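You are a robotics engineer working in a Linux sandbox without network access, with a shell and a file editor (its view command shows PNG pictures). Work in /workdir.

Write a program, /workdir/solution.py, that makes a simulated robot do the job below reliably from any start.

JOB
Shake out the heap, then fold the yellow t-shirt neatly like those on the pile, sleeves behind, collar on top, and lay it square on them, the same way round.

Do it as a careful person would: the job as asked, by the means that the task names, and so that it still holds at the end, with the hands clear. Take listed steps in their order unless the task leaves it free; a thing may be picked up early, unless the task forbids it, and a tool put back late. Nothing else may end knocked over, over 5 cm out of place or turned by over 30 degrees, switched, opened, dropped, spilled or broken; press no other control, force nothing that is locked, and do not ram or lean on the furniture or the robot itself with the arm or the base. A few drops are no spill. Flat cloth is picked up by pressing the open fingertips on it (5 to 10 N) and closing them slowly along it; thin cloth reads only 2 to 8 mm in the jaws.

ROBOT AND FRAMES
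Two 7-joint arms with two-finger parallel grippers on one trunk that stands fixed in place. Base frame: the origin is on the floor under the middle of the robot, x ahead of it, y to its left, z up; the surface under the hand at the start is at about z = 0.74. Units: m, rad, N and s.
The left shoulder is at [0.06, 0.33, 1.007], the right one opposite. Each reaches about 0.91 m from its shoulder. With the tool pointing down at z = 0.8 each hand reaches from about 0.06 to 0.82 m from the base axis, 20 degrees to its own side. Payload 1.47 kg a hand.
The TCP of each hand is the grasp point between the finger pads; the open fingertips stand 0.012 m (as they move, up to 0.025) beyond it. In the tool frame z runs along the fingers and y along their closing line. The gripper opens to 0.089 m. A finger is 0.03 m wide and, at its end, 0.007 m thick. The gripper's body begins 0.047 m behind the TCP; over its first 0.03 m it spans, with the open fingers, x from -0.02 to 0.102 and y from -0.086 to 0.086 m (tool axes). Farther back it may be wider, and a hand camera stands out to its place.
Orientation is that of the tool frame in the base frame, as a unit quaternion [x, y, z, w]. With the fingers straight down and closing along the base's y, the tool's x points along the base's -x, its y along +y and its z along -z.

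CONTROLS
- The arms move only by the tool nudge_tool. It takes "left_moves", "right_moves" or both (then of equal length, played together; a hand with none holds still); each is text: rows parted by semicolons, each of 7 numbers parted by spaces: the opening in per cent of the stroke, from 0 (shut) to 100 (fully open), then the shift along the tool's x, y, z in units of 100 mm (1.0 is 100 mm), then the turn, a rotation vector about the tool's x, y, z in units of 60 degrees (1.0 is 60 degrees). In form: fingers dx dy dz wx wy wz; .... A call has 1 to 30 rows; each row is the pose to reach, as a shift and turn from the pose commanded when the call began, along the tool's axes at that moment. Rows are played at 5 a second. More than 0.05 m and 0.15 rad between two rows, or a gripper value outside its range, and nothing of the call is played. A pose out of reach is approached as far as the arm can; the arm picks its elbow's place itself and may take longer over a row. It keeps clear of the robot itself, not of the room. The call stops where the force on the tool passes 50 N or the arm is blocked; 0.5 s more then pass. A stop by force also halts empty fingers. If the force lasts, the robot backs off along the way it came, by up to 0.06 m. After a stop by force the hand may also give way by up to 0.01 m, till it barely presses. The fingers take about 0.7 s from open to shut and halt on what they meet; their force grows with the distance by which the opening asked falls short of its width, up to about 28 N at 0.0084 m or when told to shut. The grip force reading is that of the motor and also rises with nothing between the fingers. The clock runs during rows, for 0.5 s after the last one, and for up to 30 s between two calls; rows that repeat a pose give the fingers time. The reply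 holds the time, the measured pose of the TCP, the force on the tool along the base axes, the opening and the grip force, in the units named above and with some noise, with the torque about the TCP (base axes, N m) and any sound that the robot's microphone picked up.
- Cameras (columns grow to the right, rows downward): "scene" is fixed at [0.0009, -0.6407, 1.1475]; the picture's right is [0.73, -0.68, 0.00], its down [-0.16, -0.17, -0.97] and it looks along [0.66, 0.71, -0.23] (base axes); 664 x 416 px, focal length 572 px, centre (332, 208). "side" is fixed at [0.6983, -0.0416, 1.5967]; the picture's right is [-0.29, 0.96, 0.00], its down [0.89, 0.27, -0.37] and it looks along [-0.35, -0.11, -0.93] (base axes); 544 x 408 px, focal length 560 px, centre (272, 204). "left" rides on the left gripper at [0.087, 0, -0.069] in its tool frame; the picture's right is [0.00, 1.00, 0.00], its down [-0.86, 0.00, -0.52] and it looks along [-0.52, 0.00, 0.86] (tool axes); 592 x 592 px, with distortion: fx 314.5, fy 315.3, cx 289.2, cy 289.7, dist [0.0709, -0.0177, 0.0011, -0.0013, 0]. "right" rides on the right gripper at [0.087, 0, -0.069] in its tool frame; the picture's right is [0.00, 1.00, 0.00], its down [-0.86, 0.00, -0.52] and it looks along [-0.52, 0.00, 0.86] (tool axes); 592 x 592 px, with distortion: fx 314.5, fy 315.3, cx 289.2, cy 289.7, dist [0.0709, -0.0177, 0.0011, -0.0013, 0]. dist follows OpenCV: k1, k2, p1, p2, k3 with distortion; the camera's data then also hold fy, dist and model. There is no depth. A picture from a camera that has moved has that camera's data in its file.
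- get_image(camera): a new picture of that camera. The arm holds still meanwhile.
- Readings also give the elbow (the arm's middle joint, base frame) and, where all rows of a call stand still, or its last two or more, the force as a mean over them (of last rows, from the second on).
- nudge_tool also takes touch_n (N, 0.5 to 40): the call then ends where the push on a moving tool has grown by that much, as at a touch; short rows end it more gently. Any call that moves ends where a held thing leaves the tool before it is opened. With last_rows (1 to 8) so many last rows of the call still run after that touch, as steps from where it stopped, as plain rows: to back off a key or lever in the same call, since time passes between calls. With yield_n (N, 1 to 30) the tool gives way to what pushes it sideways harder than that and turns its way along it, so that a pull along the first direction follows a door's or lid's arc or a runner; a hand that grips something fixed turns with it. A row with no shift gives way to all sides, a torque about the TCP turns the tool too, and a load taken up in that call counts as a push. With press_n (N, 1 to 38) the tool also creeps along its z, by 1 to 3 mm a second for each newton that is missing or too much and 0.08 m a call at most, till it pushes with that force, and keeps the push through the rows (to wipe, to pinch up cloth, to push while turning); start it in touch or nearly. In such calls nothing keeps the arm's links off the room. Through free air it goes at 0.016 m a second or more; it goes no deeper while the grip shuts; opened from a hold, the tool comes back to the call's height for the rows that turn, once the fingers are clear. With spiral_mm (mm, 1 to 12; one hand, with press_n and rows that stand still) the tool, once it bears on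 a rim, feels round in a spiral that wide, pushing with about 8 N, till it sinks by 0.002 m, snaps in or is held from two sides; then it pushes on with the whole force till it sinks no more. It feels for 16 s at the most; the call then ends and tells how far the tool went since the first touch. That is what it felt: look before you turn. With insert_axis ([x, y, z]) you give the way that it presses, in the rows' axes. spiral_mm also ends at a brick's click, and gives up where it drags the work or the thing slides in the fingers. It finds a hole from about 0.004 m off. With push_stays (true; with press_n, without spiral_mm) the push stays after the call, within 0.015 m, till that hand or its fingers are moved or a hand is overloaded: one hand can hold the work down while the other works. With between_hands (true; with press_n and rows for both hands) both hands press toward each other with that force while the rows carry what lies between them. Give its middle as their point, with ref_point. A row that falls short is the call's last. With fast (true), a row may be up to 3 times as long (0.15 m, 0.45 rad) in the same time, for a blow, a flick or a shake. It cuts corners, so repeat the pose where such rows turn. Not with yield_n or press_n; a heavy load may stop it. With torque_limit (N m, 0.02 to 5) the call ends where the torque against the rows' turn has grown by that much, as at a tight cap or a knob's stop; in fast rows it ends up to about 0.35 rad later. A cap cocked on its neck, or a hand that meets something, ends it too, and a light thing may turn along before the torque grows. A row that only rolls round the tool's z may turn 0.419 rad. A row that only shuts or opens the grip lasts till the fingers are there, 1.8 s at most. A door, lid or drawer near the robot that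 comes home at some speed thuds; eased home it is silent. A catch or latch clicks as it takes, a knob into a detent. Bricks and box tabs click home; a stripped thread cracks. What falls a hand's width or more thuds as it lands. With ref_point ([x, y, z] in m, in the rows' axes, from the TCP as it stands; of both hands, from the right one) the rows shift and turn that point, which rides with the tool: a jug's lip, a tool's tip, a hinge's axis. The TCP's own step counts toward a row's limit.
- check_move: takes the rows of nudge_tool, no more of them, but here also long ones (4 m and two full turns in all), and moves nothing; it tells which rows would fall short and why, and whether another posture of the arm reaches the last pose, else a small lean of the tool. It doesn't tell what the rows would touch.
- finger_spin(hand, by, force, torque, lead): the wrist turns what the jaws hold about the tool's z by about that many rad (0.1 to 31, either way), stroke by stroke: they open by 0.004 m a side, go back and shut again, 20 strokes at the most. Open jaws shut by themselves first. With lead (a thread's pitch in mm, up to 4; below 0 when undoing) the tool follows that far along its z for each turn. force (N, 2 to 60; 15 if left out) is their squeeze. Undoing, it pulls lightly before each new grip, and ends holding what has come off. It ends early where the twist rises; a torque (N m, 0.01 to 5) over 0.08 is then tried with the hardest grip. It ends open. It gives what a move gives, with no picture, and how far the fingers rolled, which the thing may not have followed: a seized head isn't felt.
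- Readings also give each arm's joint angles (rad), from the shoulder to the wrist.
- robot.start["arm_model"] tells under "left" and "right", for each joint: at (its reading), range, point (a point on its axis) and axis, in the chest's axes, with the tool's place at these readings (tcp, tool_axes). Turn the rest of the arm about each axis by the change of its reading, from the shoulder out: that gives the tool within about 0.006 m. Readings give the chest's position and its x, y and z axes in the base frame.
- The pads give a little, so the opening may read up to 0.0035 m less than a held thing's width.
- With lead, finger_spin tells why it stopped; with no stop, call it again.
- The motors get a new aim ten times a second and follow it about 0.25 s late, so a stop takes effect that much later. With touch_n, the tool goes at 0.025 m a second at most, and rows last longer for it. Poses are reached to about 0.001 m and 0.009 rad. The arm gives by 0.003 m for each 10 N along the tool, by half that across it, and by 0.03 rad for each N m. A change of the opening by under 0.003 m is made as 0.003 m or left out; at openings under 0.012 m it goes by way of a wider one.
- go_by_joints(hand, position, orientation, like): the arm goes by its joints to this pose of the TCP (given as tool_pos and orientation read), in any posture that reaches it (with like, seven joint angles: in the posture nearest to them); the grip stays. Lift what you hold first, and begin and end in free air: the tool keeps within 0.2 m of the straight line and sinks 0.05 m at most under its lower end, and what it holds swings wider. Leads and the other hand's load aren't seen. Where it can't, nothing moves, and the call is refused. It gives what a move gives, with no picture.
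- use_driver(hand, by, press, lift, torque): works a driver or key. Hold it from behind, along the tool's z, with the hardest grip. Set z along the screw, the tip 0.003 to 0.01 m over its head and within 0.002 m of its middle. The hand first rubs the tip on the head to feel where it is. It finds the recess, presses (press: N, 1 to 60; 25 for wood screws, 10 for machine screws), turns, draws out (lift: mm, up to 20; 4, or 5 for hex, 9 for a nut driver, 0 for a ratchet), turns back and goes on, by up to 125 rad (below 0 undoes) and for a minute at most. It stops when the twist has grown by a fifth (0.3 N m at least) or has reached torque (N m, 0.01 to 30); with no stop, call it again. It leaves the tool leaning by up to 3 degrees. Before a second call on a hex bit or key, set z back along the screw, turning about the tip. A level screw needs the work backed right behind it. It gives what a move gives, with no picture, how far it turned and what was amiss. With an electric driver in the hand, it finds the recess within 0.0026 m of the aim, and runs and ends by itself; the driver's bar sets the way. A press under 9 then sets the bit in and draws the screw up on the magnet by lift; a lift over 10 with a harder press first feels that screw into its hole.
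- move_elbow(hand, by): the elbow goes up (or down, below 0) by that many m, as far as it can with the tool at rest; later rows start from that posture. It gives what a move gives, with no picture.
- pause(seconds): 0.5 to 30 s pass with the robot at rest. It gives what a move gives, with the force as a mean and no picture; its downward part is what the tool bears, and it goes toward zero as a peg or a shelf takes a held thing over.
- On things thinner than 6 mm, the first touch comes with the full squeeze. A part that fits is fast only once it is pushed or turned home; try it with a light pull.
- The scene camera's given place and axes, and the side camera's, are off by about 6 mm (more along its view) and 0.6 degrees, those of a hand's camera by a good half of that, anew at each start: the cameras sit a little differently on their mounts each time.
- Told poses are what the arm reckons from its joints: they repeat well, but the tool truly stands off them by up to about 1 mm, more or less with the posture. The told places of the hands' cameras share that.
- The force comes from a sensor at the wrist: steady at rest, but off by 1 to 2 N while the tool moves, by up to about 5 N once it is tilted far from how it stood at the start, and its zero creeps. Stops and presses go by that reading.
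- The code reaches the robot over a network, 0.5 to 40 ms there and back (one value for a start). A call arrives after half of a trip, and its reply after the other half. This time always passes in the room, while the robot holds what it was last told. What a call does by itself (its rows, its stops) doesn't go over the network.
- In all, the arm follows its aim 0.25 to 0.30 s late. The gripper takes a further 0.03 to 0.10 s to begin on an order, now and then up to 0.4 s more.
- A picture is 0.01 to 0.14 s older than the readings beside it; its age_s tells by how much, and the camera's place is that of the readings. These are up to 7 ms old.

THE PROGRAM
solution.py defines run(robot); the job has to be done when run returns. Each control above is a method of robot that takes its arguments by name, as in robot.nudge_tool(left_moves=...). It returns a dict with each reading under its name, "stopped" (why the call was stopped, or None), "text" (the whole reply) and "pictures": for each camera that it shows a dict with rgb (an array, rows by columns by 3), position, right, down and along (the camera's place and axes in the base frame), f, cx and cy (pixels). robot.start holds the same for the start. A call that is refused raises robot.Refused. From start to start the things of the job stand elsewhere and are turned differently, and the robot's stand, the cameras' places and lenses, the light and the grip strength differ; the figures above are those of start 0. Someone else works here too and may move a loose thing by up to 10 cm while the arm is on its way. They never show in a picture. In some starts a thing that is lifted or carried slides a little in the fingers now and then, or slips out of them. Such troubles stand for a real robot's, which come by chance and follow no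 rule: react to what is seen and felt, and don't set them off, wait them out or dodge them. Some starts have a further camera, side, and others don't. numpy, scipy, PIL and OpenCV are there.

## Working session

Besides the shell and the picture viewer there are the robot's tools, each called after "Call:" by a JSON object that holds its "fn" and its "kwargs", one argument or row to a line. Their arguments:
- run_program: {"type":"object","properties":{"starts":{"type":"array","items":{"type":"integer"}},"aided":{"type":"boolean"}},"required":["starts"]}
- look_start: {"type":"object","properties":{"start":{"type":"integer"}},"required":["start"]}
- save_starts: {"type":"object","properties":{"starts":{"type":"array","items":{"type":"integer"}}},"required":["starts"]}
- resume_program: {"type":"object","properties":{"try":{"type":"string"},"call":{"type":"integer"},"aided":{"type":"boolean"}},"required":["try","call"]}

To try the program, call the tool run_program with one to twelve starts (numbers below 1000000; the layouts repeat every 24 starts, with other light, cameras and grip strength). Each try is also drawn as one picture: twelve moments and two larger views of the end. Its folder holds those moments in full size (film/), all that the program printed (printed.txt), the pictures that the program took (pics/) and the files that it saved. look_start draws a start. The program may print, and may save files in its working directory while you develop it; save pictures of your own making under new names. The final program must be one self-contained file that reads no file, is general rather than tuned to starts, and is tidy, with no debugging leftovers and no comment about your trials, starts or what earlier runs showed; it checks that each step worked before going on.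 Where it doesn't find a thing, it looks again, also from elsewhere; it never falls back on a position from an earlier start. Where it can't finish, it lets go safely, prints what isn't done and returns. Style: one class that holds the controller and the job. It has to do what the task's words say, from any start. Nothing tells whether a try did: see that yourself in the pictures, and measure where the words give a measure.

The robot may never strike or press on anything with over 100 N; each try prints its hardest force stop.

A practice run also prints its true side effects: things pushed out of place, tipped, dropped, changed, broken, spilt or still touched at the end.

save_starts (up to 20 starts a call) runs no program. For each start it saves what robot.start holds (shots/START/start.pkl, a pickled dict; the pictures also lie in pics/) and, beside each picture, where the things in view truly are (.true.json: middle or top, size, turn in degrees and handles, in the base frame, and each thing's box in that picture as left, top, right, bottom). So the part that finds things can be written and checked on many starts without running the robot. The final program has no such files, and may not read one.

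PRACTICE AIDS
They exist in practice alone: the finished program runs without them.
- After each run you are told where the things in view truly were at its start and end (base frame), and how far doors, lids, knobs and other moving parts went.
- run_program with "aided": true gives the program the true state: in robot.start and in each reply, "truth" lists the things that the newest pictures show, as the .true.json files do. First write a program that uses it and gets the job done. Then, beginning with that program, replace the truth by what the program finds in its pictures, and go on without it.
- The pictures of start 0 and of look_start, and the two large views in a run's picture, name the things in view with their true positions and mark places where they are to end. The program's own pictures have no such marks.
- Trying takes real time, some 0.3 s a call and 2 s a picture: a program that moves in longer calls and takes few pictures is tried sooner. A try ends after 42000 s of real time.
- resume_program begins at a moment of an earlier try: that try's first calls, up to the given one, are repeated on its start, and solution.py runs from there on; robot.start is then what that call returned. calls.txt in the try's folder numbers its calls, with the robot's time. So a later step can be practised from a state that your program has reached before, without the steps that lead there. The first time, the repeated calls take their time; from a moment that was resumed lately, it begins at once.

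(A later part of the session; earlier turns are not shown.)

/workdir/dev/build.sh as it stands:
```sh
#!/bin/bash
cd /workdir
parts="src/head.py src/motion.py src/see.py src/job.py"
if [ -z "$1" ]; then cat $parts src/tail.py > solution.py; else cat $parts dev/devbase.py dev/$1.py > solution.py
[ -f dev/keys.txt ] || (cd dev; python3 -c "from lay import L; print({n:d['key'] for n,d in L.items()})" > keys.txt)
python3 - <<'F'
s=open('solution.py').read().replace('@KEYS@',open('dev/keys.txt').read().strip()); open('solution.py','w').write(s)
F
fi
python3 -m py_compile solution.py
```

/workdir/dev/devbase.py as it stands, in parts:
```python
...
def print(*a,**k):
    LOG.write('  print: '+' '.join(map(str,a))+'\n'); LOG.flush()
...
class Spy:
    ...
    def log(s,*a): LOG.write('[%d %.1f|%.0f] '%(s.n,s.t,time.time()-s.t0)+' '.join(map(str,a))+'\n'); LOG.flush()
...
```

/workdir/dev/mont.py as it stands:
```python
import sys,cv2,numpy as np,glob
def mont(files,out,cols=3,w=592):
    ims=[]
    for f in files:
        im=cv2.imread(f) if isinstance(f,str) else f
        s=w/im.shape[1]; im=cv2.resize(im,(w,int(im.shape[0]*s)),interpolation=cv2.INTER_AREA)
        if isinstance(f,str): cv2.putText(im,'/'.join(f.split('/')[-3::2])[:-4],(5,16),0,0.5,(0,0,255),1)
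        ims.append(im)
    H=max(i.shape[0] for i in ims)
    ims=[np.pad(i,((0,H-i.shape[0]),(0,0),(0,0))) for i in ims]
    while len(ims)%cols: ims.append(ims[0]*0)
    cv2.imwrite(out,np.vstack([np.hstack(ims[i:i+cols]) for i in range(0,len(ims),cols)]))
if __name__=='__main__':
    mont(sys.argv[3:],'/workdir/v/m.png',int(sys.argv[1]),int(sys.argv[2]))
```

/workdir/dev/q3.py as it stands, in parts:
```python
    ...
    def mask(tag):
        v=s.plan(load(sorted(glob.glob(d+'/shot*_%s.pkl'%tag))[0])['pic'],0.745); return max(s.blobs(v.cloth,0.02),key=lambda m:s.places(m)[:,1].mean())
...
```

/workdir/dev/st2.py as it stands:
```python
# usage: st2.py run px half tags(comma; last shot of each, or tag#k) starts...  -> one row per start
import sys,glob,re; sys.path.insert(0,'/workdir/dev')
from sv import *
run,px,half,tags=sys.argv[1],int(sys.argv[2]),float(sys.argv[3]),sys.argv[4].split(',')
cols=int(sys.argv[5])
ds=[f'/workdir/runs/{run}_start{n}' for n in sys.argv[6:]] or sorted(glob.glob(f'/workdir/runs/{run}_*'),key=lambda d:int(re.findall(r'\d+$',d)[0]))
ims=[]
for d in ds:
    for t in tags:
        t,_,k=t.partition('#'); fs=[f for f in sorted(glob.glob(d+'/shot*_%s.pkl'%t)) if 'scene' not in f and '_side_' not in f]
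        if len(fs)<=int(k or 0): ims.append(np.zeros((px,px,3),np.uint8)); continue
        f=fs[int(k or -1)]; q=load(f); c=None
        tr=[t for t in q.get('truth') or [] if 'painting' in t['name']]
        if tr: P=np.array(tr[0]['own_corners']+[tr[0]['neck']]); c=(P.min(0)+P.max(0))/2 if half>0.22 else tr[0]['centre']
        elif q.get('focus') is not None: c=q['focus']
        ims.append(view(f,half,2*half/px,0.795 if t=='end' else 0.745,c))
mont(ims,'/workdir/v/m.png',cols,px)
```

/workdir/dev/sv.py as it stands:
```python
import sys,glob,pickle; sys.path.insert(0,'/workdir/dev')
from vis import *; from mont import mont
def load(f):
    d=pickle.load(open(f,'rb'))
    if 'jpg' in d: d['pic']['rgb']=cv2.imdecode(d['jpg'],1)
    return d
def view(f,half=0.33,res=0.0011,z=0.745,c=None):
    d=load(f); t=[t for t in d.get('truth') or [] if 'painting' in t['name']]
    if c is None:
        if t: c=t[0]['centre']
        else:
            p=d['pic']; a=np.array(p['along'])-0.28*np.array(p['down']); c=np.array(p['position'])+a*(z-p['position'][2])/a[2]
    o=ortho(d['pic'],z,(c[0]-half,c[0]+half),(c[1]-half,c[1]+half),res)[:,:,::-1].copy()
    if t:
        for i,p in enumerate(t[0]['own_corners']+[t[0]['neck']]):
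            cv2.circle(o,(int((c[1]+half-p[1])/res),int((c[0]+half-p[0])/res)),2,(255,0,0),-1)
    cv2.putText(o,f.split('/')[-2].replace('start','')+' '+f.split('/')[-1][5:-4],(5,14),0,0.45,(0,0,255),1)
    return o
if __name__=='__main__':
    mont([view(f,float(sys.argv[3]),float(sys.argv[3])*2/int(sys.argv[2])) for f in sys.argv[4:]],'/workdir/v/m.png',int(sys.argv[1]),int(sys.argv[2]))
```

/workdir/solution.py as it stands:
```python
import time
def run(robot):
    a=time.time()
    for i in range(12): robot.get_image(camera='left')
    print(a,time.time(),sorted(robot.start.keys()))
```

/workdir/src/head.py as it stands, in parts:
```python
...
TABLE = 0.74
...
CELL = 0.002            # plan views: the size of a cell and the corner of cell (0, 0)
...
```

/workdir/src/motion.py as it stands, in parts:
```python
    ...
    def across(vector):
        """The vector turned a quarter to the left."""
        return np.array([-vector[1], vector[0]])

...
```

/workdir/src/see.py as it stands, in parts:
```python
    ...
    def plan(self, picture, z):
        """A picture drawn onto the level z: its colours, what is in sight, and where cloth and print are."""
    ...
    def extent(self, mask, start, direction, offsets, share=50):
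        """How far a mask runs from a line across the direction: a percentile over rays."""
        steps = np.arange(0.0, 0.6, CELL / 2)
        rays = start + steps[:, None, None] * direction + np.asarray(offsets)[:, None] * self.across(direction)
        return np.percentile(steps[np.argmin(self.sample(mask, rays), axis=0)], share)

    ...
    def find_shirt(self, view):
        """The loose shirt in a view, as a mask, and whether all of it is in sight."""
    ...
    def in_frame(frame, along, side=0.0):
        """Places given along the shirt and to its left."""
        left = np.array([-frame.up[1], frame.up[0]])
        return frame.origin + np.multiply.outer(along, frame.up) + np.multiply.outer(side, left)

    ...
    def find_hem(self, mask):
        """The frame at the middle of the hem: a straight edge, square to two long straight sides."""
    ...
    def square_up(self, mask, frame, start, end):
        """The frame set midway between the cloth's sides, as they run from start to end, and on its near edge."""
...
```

View /workdir/start0/pics/000_scene.png

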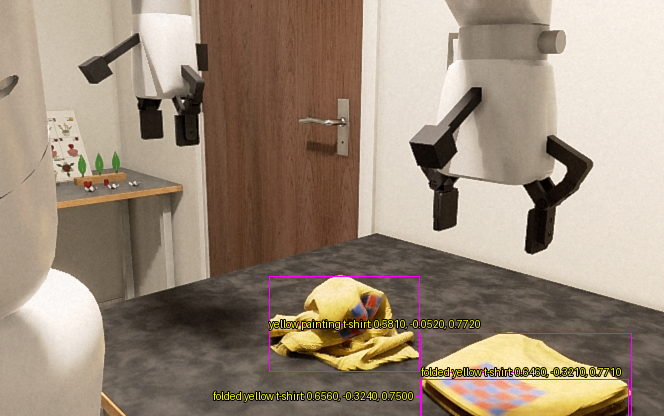

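```bash
cd /workdir; grep -n -A14 "sides" runs/018_start104/log.txt | cut -c1-300 | head -48; grep -n -B3 -A3 ">>" runs/018_start96/log.txt | cut -c1-300 | head -40; python3 dev/st2.py 018 390 0.17 'half,half2,end' 6 101 108 109 110 115 116
```

```text
164:  print: sides {'left': np.float64(0.078), 'right': np.float64(-0.07400000000000001)} [np.float64(0.0), np.float64(1.02)]
165-[151 273.6|3396]   . go_by 1 {'hand': 'left', 'like': '[-0.317 0.300 0.000 1.800 0.000 1.100 -0.555]'} L[0.695 0.462 0.894] F[-0.3, 0.6, 0.3] g0.0887/0 q(-0.4 0.9 0.2 0.9 0.1 1.5 -0.5)
166-[152 277.0|3403]   . go_by 1 {'hand': 'right', 'like': '[0.889 0.300 0.000 1.800 0.000 1.100 1.127]'} R[0.626 0.253 0.897] F[0.0, -0.2, 0.0] g0.0887/0 q(1.0 1.0 -0.3 1.0 -0.1 0.6 1.2)
167-[153 279.1|3407]   . nudge 1 {'fast': True} L[0.696 0.462 0.892] F[0.1, 1.0, 0.2] g0.0476/0 q(-0.4 0.9 0.2 0.9 0.1 1.5 -0.5) R[0.626 0.254 0.897] F[0.4, -0.2, 0.2] g0.0485/0 q(1.0 1.0 -0.3 1.0 -0.1 0.6 1.2)
168-[154 281.0|3434]   . nudge 3  L[0.695 0.464 0.787] F[0.2, 0.8, 0.1] g0.0476/0 q(-0.4 1.0 0.2 1.0 0.2 1.3 -0.6) R[0.626 0.255 0.791] F[0.3, -0.1, 0.0] g0.0479/0 q(1.0 1.2 -0.3 1.0 -0.1 0.5 1.3)
169-[155 282.4|3464]   . nudge 4 {'press_n': 7} L[0.695 0.459 0.775] F[0.3, 0.9, 0.2] g0.0476/0 q(-0.4 1.0 0.2 1.1 0.2 1.3 -0.6) R[0.633 0.257 0.781] F[0.0, -0.2, 0.2] g0.0485/0 q(1.0 1.3 -0.3 0.9 -0.1 0.5 1.3)
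170-[156 283.8|3497]   . nudge 4 {'press_n': 7} L[0.694 0.458 0.770] F[-1.7, 3.7, 6.0] g0.0479/1 q(-0.4 1.0 0.2 1.1 0.1 1.2 -0.6) R[0.638 0.260 0.775] F[-1.7, -0.9, 4.6] g0.0485/0 q(1.0 1.3 -0.3 0.8 -0.1 0.6 1.3)
171-[157 285.7|3553]   . nudge 10 {'press_n': 7} L[0.691 0.444 0.768] F[0.2, 3.4, 4.3] g0.0196/0 q(-0.4 1.0 0.2 1.1 0.2 1.2 -0.6) R[0.642 0.271 0.773] F[-0.7, -2.1, 4.8] g0.0204/1 q(0.9 1.5 -0.3 0.5 -0.1 0.7 1.3)
172-[157 285.7|3553]   >> right hand out of reach, approached as far as the arm can: row 7 (row 7: the arm is stretched; short by 0.001 m and 0.0 rad)
173-[158 288.4|3609]   . nudge 4  L[0.689 0.442 0.814] F[-0.2, 0.6, 0.3] g0.0284/0 q(-0.4 0.9 0.2 1.1 0.2 1.3 -0.6) R[0.642 0.272 0.818] F[0.1, 0.1, 0.1] g0.0284/0 q(1.0 1.3 -0.3 0.8 -0.1 0.5 1.3)
174-[159 290.1|3612]   . nudge 1 {'fast': True} L[0.689 0.442 0.887] F[0.3, 0.7, -0.1] g0.0284/0 q(-0.4 0.8 0.2 1.0 0.2 1.4 -0.5) R[0.643 0.271 0.881] F[0.3, 0.0, 0.3] g0.0284/0 q(1.0 1.2 -0.3 0.8 -0.1 0.6 1.2)
175-[160 293.6|3618]   . go_by 1 {'hand': 'right', 'like': '[-0.100 0.300 0.000 1.800 0.000 1.100 0.300]'} R[0.360 -0.361 1.105] F[0.1, 0.0, -0.1] g0.0284/0 q(-0.1 -0.6 -0.0 2.2 0.0 1.6 0.3)
176-[161 296.5|3623]   . go_by 1 {'hand': 'left', 'like': '[-0.112 0.300 0.000 1.800 0.000 1.100 -0.112]'} L[0.524 0.374 1.108] F[0.7, -0.1, 0.7] g0.0284/0 q(-0.1 -0.3 0.0 2.0 0.0 1.1 -0.1)
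177-[162 297.6|3625]   . nudge 3 {'fast': True} L[0.523 0.374 1.109] F[0.7, 0.3, 0.7] g0.0887/0 q(-0.1 -0.3 0.0 2.0 0.0 1.1 -0.1) R[0.360 -0.359 1.104] F[-0.1, -0.1, 0.1] g0.0887/0 q(-0.1 -0.6 -0.0 2.2 0.0 1.6 0.3)
178-[163 297.6|3626]   pic left half2 [0.780 0.356 0.744 0.747 0.292 0.749 0.631 0.389 0.747 0.624 0.367 0.761] [0.704 0.348 0.773] 0.29 0.787 [0.541 0.277 0.754 0.247 0.794 0.416 0.600 0.474]
--
186:  print: sides {'left': np.float64(0.061000000000000006), 'right': np.float64(-0.062000000000000006)} [np.float64(0.06), np.float64(1.6199999999999997)]
187-[168 306.0|3642]   . go_by 1 {'hand': 'left', 'like': '[-0.282 0.300 0.000 1.800 0.000 1.100 -0.536]'} L[0.720 0.439 0.893] F[0.7, 0.1, -0.4] g0.0887/0 q(-0.4 1.0 0.3 0.8 0.1 1.5 -0.5)
188-[169 307.8|3646]   . go_by 1 {'hand': 'right', 'like': '[0.825 0.300 0.000 1.800 0.000 1.100 0.779]'} R[0.659 0.248 0.897] F[-0.1, 0.1, 0.0] g0.0887/0 q(0.9 1.0 -0.1 1.1 -0.2 0.4 1.0)
189-[170 309.1|3648]   . nudge 1 {'fast': True} L[0.718 0.441 0.894] F[0.3, 1.0, 0.5] g0.0541/0 q(-0.4 1.0 0.3 0.8 0.1 1.5 -0.5) R[0.660 0.248 0.897] F[0.1, -0.2, 0.2] g0.0541/0 q(0.9 1.0 -0.1 1.1 -0.2 0.4 1.0)
190-[171 311.1|3671]   . nudge 3  L[0.721 0.441 0.785] F[0.2, 0.6, -0.2] g0.0541/0 q(-0.4 1.1 0.3 0.9 0.0 1.3 -0.5) R[0.660 0.249 0.791] F[0.4, 0.2, 0.1] g0.0541/0 q(0.9 1.2 -0.2 1.0 -0.2 0.2 1.0)
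191-[172 312.5|3700]   . nudge 4 {'press_n': 7} L[0.719 0.437 0.775] F[0.6, 0.6, 0.2] g0.0541/0 q(-0.4 1.1 0.3 1.0 0.0 1.3 -0.5) R[0.667 0.253 0.783] F[0.1, 0.0, 0.0] g0.0541/0 q(0.9 1.3 -0.2 0.9 -0.2 0.3 1.0)
192-[173 313.8|3732]   . nudge 4 {'press_n': 7} L[0.720 0.436 0.770] F[-0.6, 3.4, 5.9] g0.0544/1 q(-0.4 1.1 0.3 1.0 0.0 1.2 -0.5) R[0.674 0.256 0.775] F[0.4, 0.0, 2.2] g0.0541/0 q(0.8 1.3 -0.2 0.8 -0.2 0.3 1.0)
193-[174 315.2|3768]   . nudge 4 {'press_n': 7} L[0.720 0.436 0.770] F[-0.5, 3.5, 5.6] g0.0544/2 q(-0.4 1.1 0.3 1.0 0.0 1.2 -0.5) R[0.676 0.258 0.775] F[-1.8, -1.6, 5.0] g0.0541/1 q(0.8 1.4 -0.2 0.7 -0.2 0.3 1.0)
194-[175 317.1|3837]   . nudge 12 {'press_n': 7} L[0.716 0.423 0.769] F[1.3, 4.0, 5.4] g0.0284/1 q(-0.4 1.1 0.3 1.0 0.0 1.2 -0.5) R[0.677 0.270 0.773] F[0.5, -3.0, 5.4] g0.0272/1 q(0.8 1.5 -0.1 0.4 -0.2 0.5 1.0)
195-[175 317.1|3837]   >> right hand out of reach, approached as far as the arm can: row 7 (row 7: the arm is stretched; short by 0.0 m and 0.0 rad)
196-[176 318.7|3898]   . nudge 5  L[0.716 0.422 0.816] F[0.2, 0.6, -0.3] g0.0281/0 q(-0.4 1.0 0.3 1.0 0.1 1.3 -0.5) R[0.675 0.270 0.818] F[0.0, -0.2, -0.2] g0.0281/0 q(0.9 1.3 -0.2 0.8 -0.3 0.3 1.0)
197-[177 320.6|3910]   . nudge 1 {'fast': True} L[0.716 0.422 0.888] F[0.2, 1.0, 0.0] g0.0281/0 q(-0.4 0.9 0.3 0.9 0.1 1.4 -0.5) R[0.675 0.269 0.879] F[0.0, 0.2, 0.5] g0.0281/0 q(0.9 1.2 -0.1 0.9 -0.3 0.4 1.0)
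198-[178 322.0|3915]   . go_by 1 {'hand': 'left', 'like': '[-1.048 0.300 0.000 1.800 0.000 1.100 -0.648]'} L[0.357 0.851 1.104] F[0.6, -0.1, 0.1] g0.0281/0 q(-1.1 0.5 0.0 0.9 0.0 1.7 -0.6)
199-[179 323.9|3921]   . go_by 1 {'hand': 'right', 'like': '[0.819 0.300 0.000 1.800 0.000 1.100 0.819]'} R[0.483 0.057 1.108] F[0.4, 0.3, -0.1] g0.0281/0 q(0.9 0.2 -0.1 1.5 -0.2 1.3 0.8)
200-[180 326.5|3926]   . nudge 3 {'fast': True} L[0.363 0.850 1.105] F[0.4, -0.1, 0.0] g0.0887/0 q(-1.0 0.5 0.0 0.9 0.0 1.7 -0.6) R[0.483 0.058 1.115] F[0.2, 0.0, 0.0] g0.0887/0 q(0.9 0.2 -0.1 1.4 -0.2 1.3 0.8)
42-[39 72.4|1081]   . nudge 10 {'press_n': 7} L[0.648 0.110 0.767] F[-1.1, 0.9, 7.2] g0.0051/6 q(0.4 0.8 -0.0 1.5 0.0 0.8 1.1) R[0.474 -0.052 0.769] F[-1.0, 0.4, 6.9] g0.0064/7 q(0.6 0.4 0.0 2.1 -0.0 0.6 -0.1)
43-[40 76.2|1205]   . nudge 12  L[0.450 0.216 1.171] F[0.2, -0.5, -0.1] g0.0048/5 q(0.4 -0.2 -0.1 1.6 -0.0 1.7 1.9) R[0.447 -0.183 1.170] F[-0.2, 0.4, -0.4] g0.0048/25 q(0.4 -0.2 -0.1 1.6 -0.0 1.7 -1.2)
44-[41 78.3|1272]   . nudge 17 {'touch_n': 2.5} L[0.449 0.244 1.171] F[0.2, -2.1, -0.1] g0.0048/5 q(0.4 -0.2 -0.1 1.7 -0.0 1.7 1.8) R[0.447 -0.212 1.170] F[0.0, 2.0, -0.3] g0.0048/24 q(0.4 -0.2 -0.1 1.6 -0.0 1.7 -1.3)
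45:[41 78.3|1272]   >> stopped in row 8 (left hand): the force on the tool changed by as much as was asked; the commanded pose now lies on the row's line, as far along as the tool got
46-[42 80.1|1334]   . nudge 6 {'fast': True} L[0.447 0.236 1.174] F[0.2, -1.0, 0.1] g0.0048/5 q(0.3 -0.2 -0.1 1.7 -0.0 1.7 1.8) R[0.446 -0.204 1.175] F[-0.1, 0.9, -0.4] g0.0048/25 q(0.4 -0.2 -0.1 1.6 -0.0 1.7 -1.2)
47-[43 84.7|1496]   . nudge 16  L[0.665 0.236 0.791] F[-0.1, -1.1, 0.1] g0.0048/5 q(0.3 0.7 -0.1 1.6 0.1 0.9 1.7) R[0.666 -0.203 0.790] F[-0.3, 1.2, -0.1] g0.0048/25 q(0.3 0.7 -0.1 1.6 0.1 0.9 -1.4)
48-[44 87.0|1535]   . nudge 4  L[0.665 0.236 0.840] F[0.3, -0.1, 0.3] g0.0288/0 q(0.3 0.6 -0.1 1.6 0.1 1.0 1.7) R[0.666 -0.203 0.839] F[0.1, 0.0, 0.1] g0.0288/0 q(0.3 0.6 -0.1 1.5 0.1 1.0 -1.4)
--
68-[62 126.4|2034]   . nudge 10 {'press_n': 7} L[0.667 0.212 0.765] F[-2.0, 0.6, 6.4] g0.0048/7 q(0.2 0.7 -0.0 1.6 0.0 0.8 1.8) R[0.684 -0.185 0.771] F[-1.8, 0.1, 7.0] g0.0048/6 q(0.2 0.8 -0.0 1.4 0.0 0.9 1.7)
69-[63 129.4|2123]   . nudge 12  L[0.446 0.217 1.171] F[0.3, 0.0, 0.1] g0.0048/7 q(0.3 -0.2 0.0 1.7 0.0 1.7 1.9) R[0.448 -0.185 1.170] F[0.3, 0.3, -1.1] g0.0038/4 q(0.3 -0.2 0.0 1.6 -0.0 1.7 1.9)
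70-[64 131.4|2173]   . nudge 17 {'touch_n': 2.5} L[0.446 0.241 1.171] F[0.4, -1.2, -0.2] g0.0048/6 q(0.3 -0.2 -0.0 1.7 -0.0 1.7 1.8) R[0.448 -0.209 1.170] F[0.1, 1.7, -0.4] g0.0038/4 q(0.3 -0.2 -0.0 1.6 -0.0 1.7 1.9)
71:[64 131.4|2173]   >> stopped in row 7 (left hand): the force on the tool changed by as much as was asked; the commanded pose now lies on the row's line, as far along as the tool got
72-[65 133.9|2230]   . nudge 6 {'fast': True} L[0.446 0.233 1.173] F[0.3, -0.8, -0.1] g0.0048/7 q(0.2 -0.2 -0.0 1.7 0.0 1.7 1.8) R[0.446 -0.201 1.175] F[0.0, 0.8, -0.3] g0.0038/4 q(0.3 -0.2 0.0 1.6 0.0 1.7 1.9)
73-[66 138.5|2341]   . nudge 16  L[0.666 0.234 0.791] F[0.0, -0.5, 0.1] g0.0048/7 q(0.2 0.7 -0.0 1.6 0.0 0.9 1.7) R[0.667 -0.201 0.790] F[-0.1, 0.7, 0.0] g0.0038/4 q(0.2 0.7 -0.0 1.6 0.0 0.9 1.8)
74-[67 140.3|2375]   . nudge 4  L[0.666 0.234 0.841] F[-0.1, -0.1, -0.4] g0.0288/0 q(0.2 0.6 -0.0 1.6 0.0 1.0 1.7) R[0.666 -0.202 0.840] F[0.1, 0.0, -0.3] g0.0282/0 q(0.2 0.6 -0.0 1.5 0.0 1.0 1.8)
--
87-[79 169.8|2836]   . nudge 10 {'press_n': 7} L[0.669 0.220 0.765] F[-1.5, 0.0, 7.0] g0.0051/4 q(0.2 0.8 -0.0 1.6 0.0 0.8 1.8) R[0.676 -0.184 0.771] F[-1.8, -0.1, 6.3] g0.0048/5 q(0.2 0.8 -0.0 1.5 0.0 0.9 1.7)
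88-[80 172.8|2917]   . nudge 12  L[0.445 0.215 1.170] F[0.6, -0.2, -0.5] g0.0051/4 q(0.3 -0.2 0.0 1.7 0.0 1.7 1.9) R[0.447 -0.183 1.170] F[0.0, 0.1, -0.9] g0.0038/3 q(0.3 -0.2 0.0 1.6 -0.0 1.7 1.9)
89-[81 174.9|2969]   . nudge 17 {'touch_n': 2.5} L[0.445 0.244 1.171] F[0.3, -1.6, 0.0] g0.0048/4 q(0.3 -0.2 -0.0 1.7 -0.0 1.7 1.8) R[0.447 -0.211 1.171] F[-0.2, 1.8, -0.2] g0.0038/3 q(0.3 -0.2 -0.0 1.6 -0.0 1.7 1.9)
90:[81 174.9|2969]   >> stopped in row 8 (right hand): the force on the tool changed by as much as was asked; the commanded pose now lies on the row's line, as far along as the tool got
91-[82 177.5|3021]   . nudge 6 {'fast': True} L[0.446 0.235 1.173] F[0.3, -1.0, 0.0] g0.0048/4 q(0.2 -0.2 -0.0 1.7 -0.0 1.7 1.8) R[0.447 -0.204 1.174] F[0.2, 0.7, -0.2] g0.0038/3 q(0.3 -0.2 0.0 1.6 0.0 1.7 1.9)
92-[83 182.0|3110]   . nudge 16  L[0.667 0.235 0.791] F[0.0, -0.5, 0.5] g0.0048/4 q(0.2 0.7 -0.0 1.6 0.0 0.9 1.7) R[0.666 -0.204 0.791] F[-0.1, 0.9, 0.0] g0.0038/3 q(0.2 0.7 -0.0 1.6 0.0 0.9 1.8)
93-[84 184.6|3136]   . nudge 4  L[0.666 0.235 0.839] F[0.2, 0.3, 0.1] g0.0282/0 q(0.2 0.6 -0.0 1.6 0.0 1.0 1.7) R[0.666 -0.204 0.840] F[0.2, -0.4, 0.2] g0.0282/0 q(0.2 0.6 -0.0 1.5 0.0 1.0 1.8)
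--
106-[96 214.2|3488]   . nudge 10 {'press_n': 7} L[0.670 0.230 0.765] F[-1.7, 0.8, 6.4] g0.0048/3 q(0.2 0.7 -0.0 1.6 0.0 0.8 1.7) R[0.672 -0.186 0.771] F[-1.8, -0.2, 7.3] g0.0051/5 q(0.2 0.8 0.0 1.5 -0.0 0.9 1.8)
107-[97 217.9|3585]   . nudge 12  L[0.447 0.216 1.170] F[0.2, -0.1, 0.0] g0.0048/4 q(0.3 -0.2 0.0 1.7 0.0 1.7 1.9) R[0.447 -0.180 1.170] F[-0.1, 0.2, -0.4] g0.0045/2 q(0.3 -0.1 0.1 1.6 0.0 1.7 1.9)
108-[98 220.3|3637]   . nudge 17 {'touch_n': 2.5} L[0.446 0.250 1.169] F[0.2, -1.6, -0.2] g0.0048/3 q(0.2 -0.2 -0.0 1.7 -0.0 1.7 1.8) R[0.447 -0.215 1.170] F[0.0, 2.0, -0.1] g0.0035/6 q(0.3 -0.2 0.0 1.7 0.0 1.7 1.9)
109:[98 220.3|3637]   >> stopped in row 9 (right hand): the force on the tool changed by as much as was asked; the commanded pose now lies on the row's line, as far along as the tool got
110-[99 222.9|3689]   . nudge 6 {'fast': True} L[0.446 0.241 1.175] F[0.1, -0.5, -0.1] g0.0048/3 q(0.2 -0.2 0.0 1.7 0.0 1.7 1.8) R[0.445 -0.208 1.175] F[0.1, 0.8, -0.4] g0.0032/25 q(0.3 -0.2 0.0 1.6 0.0 1.7 1.9)
111-[100 226.7|3781]   . nudge 16  L[0.666 0.241 0.790] F[0.4, -0.2, 0.1] g0.0048/3 q(0.2 0.7 -0.0 1.6 0.0 0.9 1.7) R[0.667 -0.208 0.791] F[-0.1, 0.9, 0.9] g0.0032/25 q(0.2 0.7 0.0 1.6 -0.0 0.9 1.8)
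112-[101 228.4|3827]   . nudge 4  L[0.665 0.241 0.840] F[0.2, 0.3, 0.6] g0.0288/0 q(0.2 0.6 -0.0 1.6 0.0 1.0 1.7) R[0.666 -0.208 0.840] F[0.0, -0.1, 0.2] g0.0285/0 q(0.2 0.6 0.0 1.5 -0.0 1.0 1.8)
--
125-[113 256.3|4299]   . nudge 10 {'press_n': 7} L[0.659 0.213 0.765] F[-1.6, -0.2, 7.1] g0.0058/4 q(0.2 0.7 -0.0 1.6 0.0 0.8 1.8) R[0.663 -0.187 0.772] F[-2.2, 0.8, 7.0] g0.0064/8 q(0.2 0.7 0.1 1.6 -0.0 0.8 -1.0)
126-[114 260.1|4382]   . nudge 12  L[0.447 0.213 1.172] F[0.4, 0.1, 0.2] g0.0058/5 q(0.3 -0.2 0.0 1.6 -0.0 1.7 1.9) R[0.446 -0.182 1.170] F[-0.1, 0.3, -0.3] g0.0045/25 q(0.2 -0.2 0.1 1.6 0.0 1.7 -0.8)
127-[115 262.0|4420]   . nudge 17 {'touch_n': 2.5} L[0.447 0.235 1.172] F[0.0, -2.3, 0.0] g0.0051/4 q(0.3 -0.2 -0.0 1.7 -0.0 1.7 1.8) R[0.446 -0.203 1.170] F[0.0, 2.4, 0.0] g0.0045/25 q(0.2 -0.2 0.1 1.7 0.0 1.7 -0.9)
128:[115 262.0|4420]   >> stopped in row 7 (left hand): the force on the tool changed by as much as was asked; the commanded pose now lies on the row's line, as far along as the tool got
129-[116 263.7|4451]   . nudge 6 {'fast': True} L[0.445 0.228 1.175] F[0.2, -0.7, -0.1] g0.0051/4 q(0.3 -0.2 0.0 1.7 0.0 1.7 1.8) R[0.446 -0.196 1.175] F[-0.1, 0.9, -0.1] g0.0045/25 q(0.2 -0.2 0.1 1.6 0.0 1.7 -0.9)
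130-[117 268.3|4552]   . nudge 16  L[0.666 0.227 0.789] F[0.1, -0.5, 0.2] g0.0051/4 q(0.2 0.7 -0.0 1.6 0.0 0.9 1.7) R[0.666 -0.196 0.789] F[-0.3, 1.0, 0.3] g0.0045/25 q(0.2 0.7 0.1 1.5 -0.1 0.9 -0.9)
131-[118 270.2|4584]   . nudge 4  L[0.667 0.227 0.840] F[0.2, 0.1, 0.3] g0.0285/0 q(0.2 0.6 -0.0 1.6 0.0 1.0 1.7) R[0.665 -0.196 0.840] F[0.0, 0.0, 0.0] g0.0285/0 q(0.2 0.6 0.1 1.5 -0.1 1.0 -0.9)
--
```

View /workdir/v/m.png

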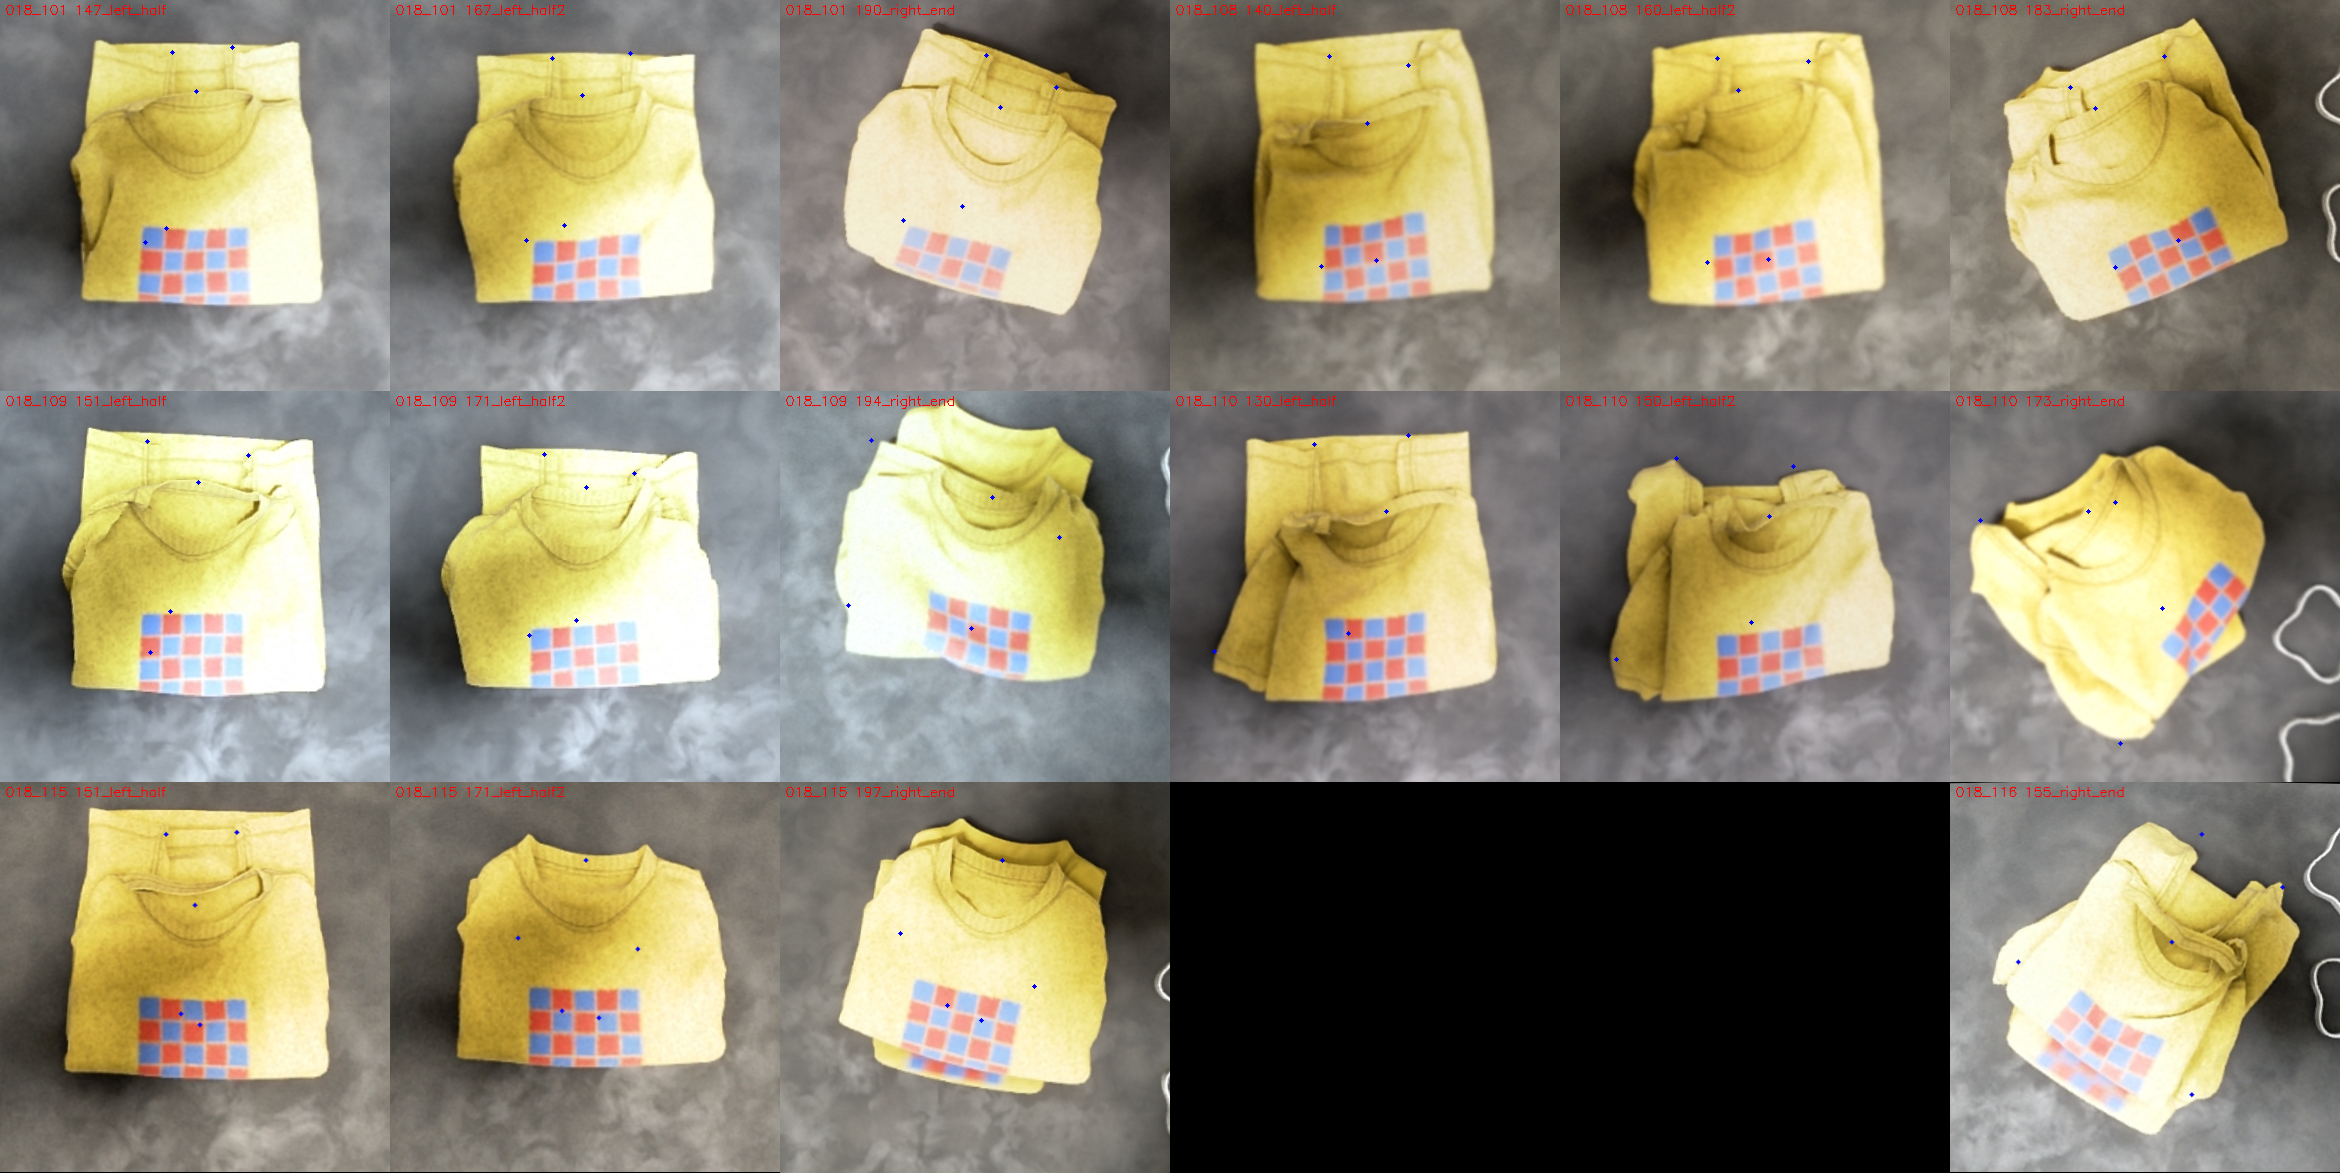

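```bash
cd /workdir; dev/build.sh; cat > dev/off.py <<'E'
# offline controller on saved shots
import sys,glob,re,pickle,numpy as np,cv2
sys.path.insert(0,'/workdir/dev')
from sv import load
from mont import mont
g={}; exec(compile(open('/workdir/solution.py').read(),'sol','exec'),g)
NS=g['SimpleNamespace']; TABLE=g['TABLE']; CELL=g['CELL']
def ctl(d):
    s=g['ShirtFolder'].__new__(g['ShirtFolder']); txt=open(d+'/log.txt').read()
    m=re.search(r'print: ([\d.]+) ([\d.]+) (namespace\(centre.*?\)) (namespace\(origin.*)',txt)
    s.near_edge,s.left_edge=float(m.group(1)),float(m.group(2)); env=dict(namespace=NS,array=np.array,np=np)
    s.pile=eval(m.group(3),env); s.area=eval(m.group(4),env); s.pile_top=.782
    return s
def dirs(run): return sorted(glob.glob(f'/workdir/runs/{run}_*'),key=lambda d:int(re.findall(r'\d+$',d)[0]))
def see(s,f,z=.745):
    q=load(f); s.view=s.plan(q['pic'],z); s.mask,whole=s.find_shirt(s.view); return q
E
cat > dev/f1.py <<'E'
from off import *
ims=[]
for run in sys.argv[1:]:
  for d in dirs(run):
    s=ctl(d)
    for f in sorted(glob.glob(d+'/shot*_lay[23].pkl')):
        q=see(s,f); h=s.find_hem(s.mask)
        if h is None: print(f,'no hem'); continue
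        sh=s.square_up(s.mask,h,0.05,0.22)
        pr=[[.3+s.extent(s.mask,s.in_frame(sh,0.3,sg*o),sh.up,[-.002,0,.002]) for o in (0.0,0.03,0.055,0.08,0.1,0.12,0.14)] for sg in (1,-1)]
        wd=[max(s.extent(s.mask,s.in_frame(sh,a),sg*s.across(sh.up),[0]) for a in np.arange(.24,.38,.01)) for sg in (1,-1)]
        t=[t for t in q['truth'] if 'painting' in t['name']][0]
        print(d[-11:],f[-8:-4],'L%.3f h%.3f A%.4f'%(sh.length,sh.half,s.mask.sum()*CELL**2),' '.join('%3.0f'%(1000*x) for x in pr[0][::-1]),'|',' '.join('%3.0f'%(1000*x) for x in pr[1][1:]),'w',np.round(wd,3),t['lies_open'],t['top_z'])
E
cd dev; python3 f1.py 016 017
```

```text
016_start48 lay2 L0.440 h0.164 A0.1442 403 413 422 430 443 433 428 | 432 438 427 421 414 402 w [0.203 0.201] 0.93 0.764
016_start49 lay2 L0.392 h0.165 A0.1323 379 379 379 377 379 383 390 | 394 386 380 386 390 390 w [0.2   0.215] 0.84 0.779
016_start50 lay2 L0.426 h0.161 A0.1377 391 400 409 418 427 423 418 | 419 428 412 405 398 388 w [0.202 0.199] 0.93 0.766
016_start51 lay2 L0.434 h0.163 A0.1431 404 411 417 424 434 431 424 | 430 419 411 406 402 397 w [0.217 0.208] 0.93 0.782
016_start51 lay2 L0.430 h0.163 A0.1419 399 405 411 420 430 429 422 | 424 415 409 404 400 394 w [0.217 0.208] 0.93 0.782
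016_start53 lay2 L0.433 h0.164 A0.1461 403 413 423 429 440 428 424 | 434 417 411 407 401 397 w [0.226 0.217] 0.95 0.769
016_start56 lay2 L0.430 h0.160 A0.1391 397 406 413 422 431 427 420 | 423 438 420 410 400 390 w [0.195 0.213] 0.91 0.772
016_start58 lay2 L0.436 h0.163 A0.1431 402 409 418 427 439 429 425 | 427 438 412 407 402 396 w [0.201 0.205] 0.93 0.775
016_start60 lay2 L0.438 h0.163 A0.1450 402 412 420 430 441 431 427 | 432 442 426 418 412 405 w [0.205 0.202] 0.94 0.774
016_start61 lay2 L0.429 h0.164 A0.1421 398 408 416 425 433 425 418 | 424 410 404 401 399 395 w [0.236 0.198] 0.91 0.779
016_start61 lay2 L0.426 h0.163 A0.1409 397 407 413 422 432 424 416 | 421 407 401 400 394 390 w [0.236 0.197] 0.91 0.779
016_start62 lay2 L0.427 h0.164 A0.1410 399 407 413 421 427 425 422 | 422 402 398 398 396 392 w [0.213 0.214] 0.92 0.772
016_start67 lay2 L0.430 h0.165 A0.1453 397 405 409 419 425 429 419 | 430 412 408 406 402 396 w [0.214 0.239] 0.92 0.773
016_start68 lay2 L0.435 h0.165 A0.1464 405 415 423 431 437 433 425 | 427 409 401 401 399 394 w [0.233 0.236] 0.93 0.77
017_start72 lay2 L0.437 h0.164 A0.1440 404 414 420 433 443 435 426 | 436 424 412 411 405 401 w [0.216 0.204] 0.93 0.775
017_start72 lay3 L0.441 h0.166 A0.1454 405 412 420 430 446 434 424 | 429 441 425 419 411 403 w [0.201 0.204] 0.92 0.762
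017_start72 lay3 L0.438 h0.166 A0.1449 402 410 416 426 442 430 425 | 427 439 423 415 409 401 w [0.202 0.203] 0.92 0.762
017_start73 lay2 L0.446 h0.168 A0.1492 409 418 426 434 447 437 434 | 438 444 429 419 411 406 w [0.204 0.214] 0.94 0.774
017_start73 lay2 L0.444 h0.167 A0.1486 407 415 423 432 446 438 433 | 437 443 427 418 410 404 w [0.205 0.215] 0.94 0.774
017_start73 lay3 L0.439 h0.166 A0.1477 407 414 422 429 441 434 429 | 432 440 423 414 405 399 w [0.207 0.216] 0.95 0.764
017_start73 lay3 L0.440 h0.166 A0.1480 405 413 422 429 443 436 429 | 434 443 425 416 406 399 w [0.207 0.215] 0.95 0.764
017_start74 lay2 L0.439 h0.162 A0.1415 402 411 420 429 442 434 428 | 434 435 419 412 404 397 w [0.21  0.196] 0.93 0.775
017_start74 lay3 L0.428 h0.164 A0.1414 392 400 405 414 429 421 417 | 421 430 417 409 402 394 w [0.22  0.205] 0.93 0.77
017_start75 lay2 L0.430 h0.164 A0.1428 402 408 416 425 437 428 421 | 407 404 406 403 399 394 w [0.222 0.224] 0.92 0.776
017_start75 lay2 L0.427 h0.164 A0.1419 399 405 413 422 436 427 418 | 402 401 403 400 396 392 w [0.222 0.223] 0.92 0.776
017_start75 lay3 L0.433 h0.165 A0.1424 400 408 415 423 435 428 424 | 427 435 417 412 404 396 w [0.203 0.194] 0.93 0.768
017_start77 lay2 L0.439 h0.165 A0.1476 403 413 421 429 443 432 431 | 437 439 429 422 413 406 w [0.208 0.204] 0.94 0.768
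017_start77 lay3 L0.441 h0.167 A0.1491 405 414 422 430 444 434 429 | 433 439 423 416 407 401 w [0.21  0.204] 0.95 0.766
017_start82 lay2 L0.434 h0.165 A0.1458 404 410 419 425 435 433 427 | 428 437 422 413 405 397 w [0.232 0.221] 0.94 0.776
017_start82 lay3 L0.431 h0.163 A0.1394 400 404 410 417 434 424 417 | 422 435 418 410 402 393 w [0.199 0.186] 0.89 0.771
017_start84 lay2 L0.439 h0.165 A0.1463 405 416 424 432 444 432 431 | 437 437 423 415 408 402 w [0.2   0.223] 0.96 0.767
017_start84 lay3 L0.437 h0.165 A0.1451 402 411 419 425 440 428 425 | 429 433 418 410 401 395 w [0.204 0.208] 0.95 0.77
017_start85 lay2 L0.443 h0.165 A0.1477 408 417 427 437 449 435 433 | 438 438 428 420 412 406 w [0.197 0.236] 0.93 0.767
017_start85 lay2 L0.441 h0.165 A0.1472 404 414 424 433 447 433 431 | 436 438 424 416 407 401 w [0.196 0.235] 0.93 0.767
017_start85 lay3 L0.437 h0.165 A0.1461 405 413 421 433 439 429 427 | 441 431 425 419 413 405 w [0.21  0.201] 0.92 0.773
017_start85 lay3 L0.435 h0.165 A0.1454 402 409 415 427 437 427 425 | 434 428 422 416 410 402 w [0.211 0.204] 0.92 0.773
017_start86 lay2 L0.441 h0.165 A0.1459 405 416 422 431 443 434 431 | 435 444 429 421 416 408 w [0.203 0.196] 0.93 0.774
017_start86 lay3 L0.441 h0.166 A0.1450 405 415 423 430 442 434 431 | 433 442 428 418 405 403 w [0.199 0.2  ] 0.93 0.763
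017_start86 lay3 L0.439 h0.165 A0.1446 402 412 420 428 440 432 429 | 431 441 425 415 401 400 w [0.197 0.202] 0.93 0.763
017_start91 lay2 L0.432 h0.160 A0.1395 395 405 411 418 432 427 423 | 430 421 411 401 392 388 w [0.208 0.201] 0.95 0.781
017_start91 lay2 L0.432 h0.160 A0.1394 395 403 411 418 432 427 423 | 428 421 411 401 392 388 w [0.208 0.201] 0.95 0.781
017_start91 lay3 L0.425 h0.161 A0.1380 392 400 407 413 427 422 417 | 419 426 406 397 389 381 w [0.202 0.201] 0.93 0.772
017_start92 lay2 L0.441 h0.167 A0.1467 406 415 423 431 445 435 432 | 436 436 422 414 408 401 w [0.202 0.209] 0.94 0.774
017_start92 lay3 L0.434 h0.165 A0.1464 403 411 419 425 439 429 426 | 428 432 414 406 395 385 w [0.208 0.227] 0.93 0.77
017_start92 lay3 L0.431 h0.165 A0.1461 400 408 418 424 438 430 425 | 427 431 413 405 393 381 w [0.208 0.227] 0.93 0.77
```

```bash
cd /workdir; python3 dev/st2.py 017 330 0.16 'half,turned' 6 72 73 74 77 82 84 85 91 92; grep -h "layout" runs/017_start{72,73,74,77,82,84,85,91,92}/log.txt | sed 's/.*sleeve/sleeve/' | cut -c1-130
```

```text
sleeve': 0.72, 'swing': 0.9, 'catch': 0.032, 'tilt': 0.04, 'over': 0.037, 'sweep': 0.02, 'rise': 0.9, 'opening': 70.0, 'inset': 0.
sleeve': 0.72, 'swing': 0.9, 'catch': 0.037, 'tilt': 0.04, 'over': 0.037, 'sweep': 0.02, 'rise': 0.9, 'opening': 80.0, 'inset': 0.
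sleeve': 0.72, 'swing': 0.9, 'catch': 0.032, 'tilt': 0.04, 'over': 0.037, 'sweep': 0.032, 'rise': 0.9, 'opening': 80.0, 'inset': 0
sleeve': 0.72, 'swing': 0.9, 'catch': 0.032, 'tilt': 0.04, 'over': 0.037, 'sweep': 0.032, 'rise': 0.9, 'opening': 80.0, 'inset': 0
sleeve': 0.72, 'swing': 0.9, 'catch': 0.032, 'tilt': 0.04, 'over': 0.037, 'sweep': 0.032, 'rise': 0.9, 'opening': 80.0, 'inset': 0
sleeve': 0.72, 'swing': 0.9, 'catch': 0.037, 'tilt': 0.04, 'over': 0.037, 'sweep': 0.032, 'rise': 0.9, 'opening': 70.0, 'inset': 0
sleeve': 0.72, 'swing': 0.9, 'catch': 0.032, 'tilt': 0.04, 'over': 0.037, 'sweep': 0.02, 'rise': 0.9, 'opening': 70.0, 'inset': 0.
sleeve': 0.72, 'swing': 0.9, 'catch': 0.032, 'tilt': 0.04, 'over': 0.037, 'sweep': 0.032, 'rise': 0.9, 'opening': 80.0, 'inset': 0
sleeve': 0.72, 'swing': 0.9, 'catch': 0.037, 'tilt': 0.04, 'over': 0.037, 'sweep': 0.032, 'rise': 0.9, 'opening': 70.0, 'inset': 0
```

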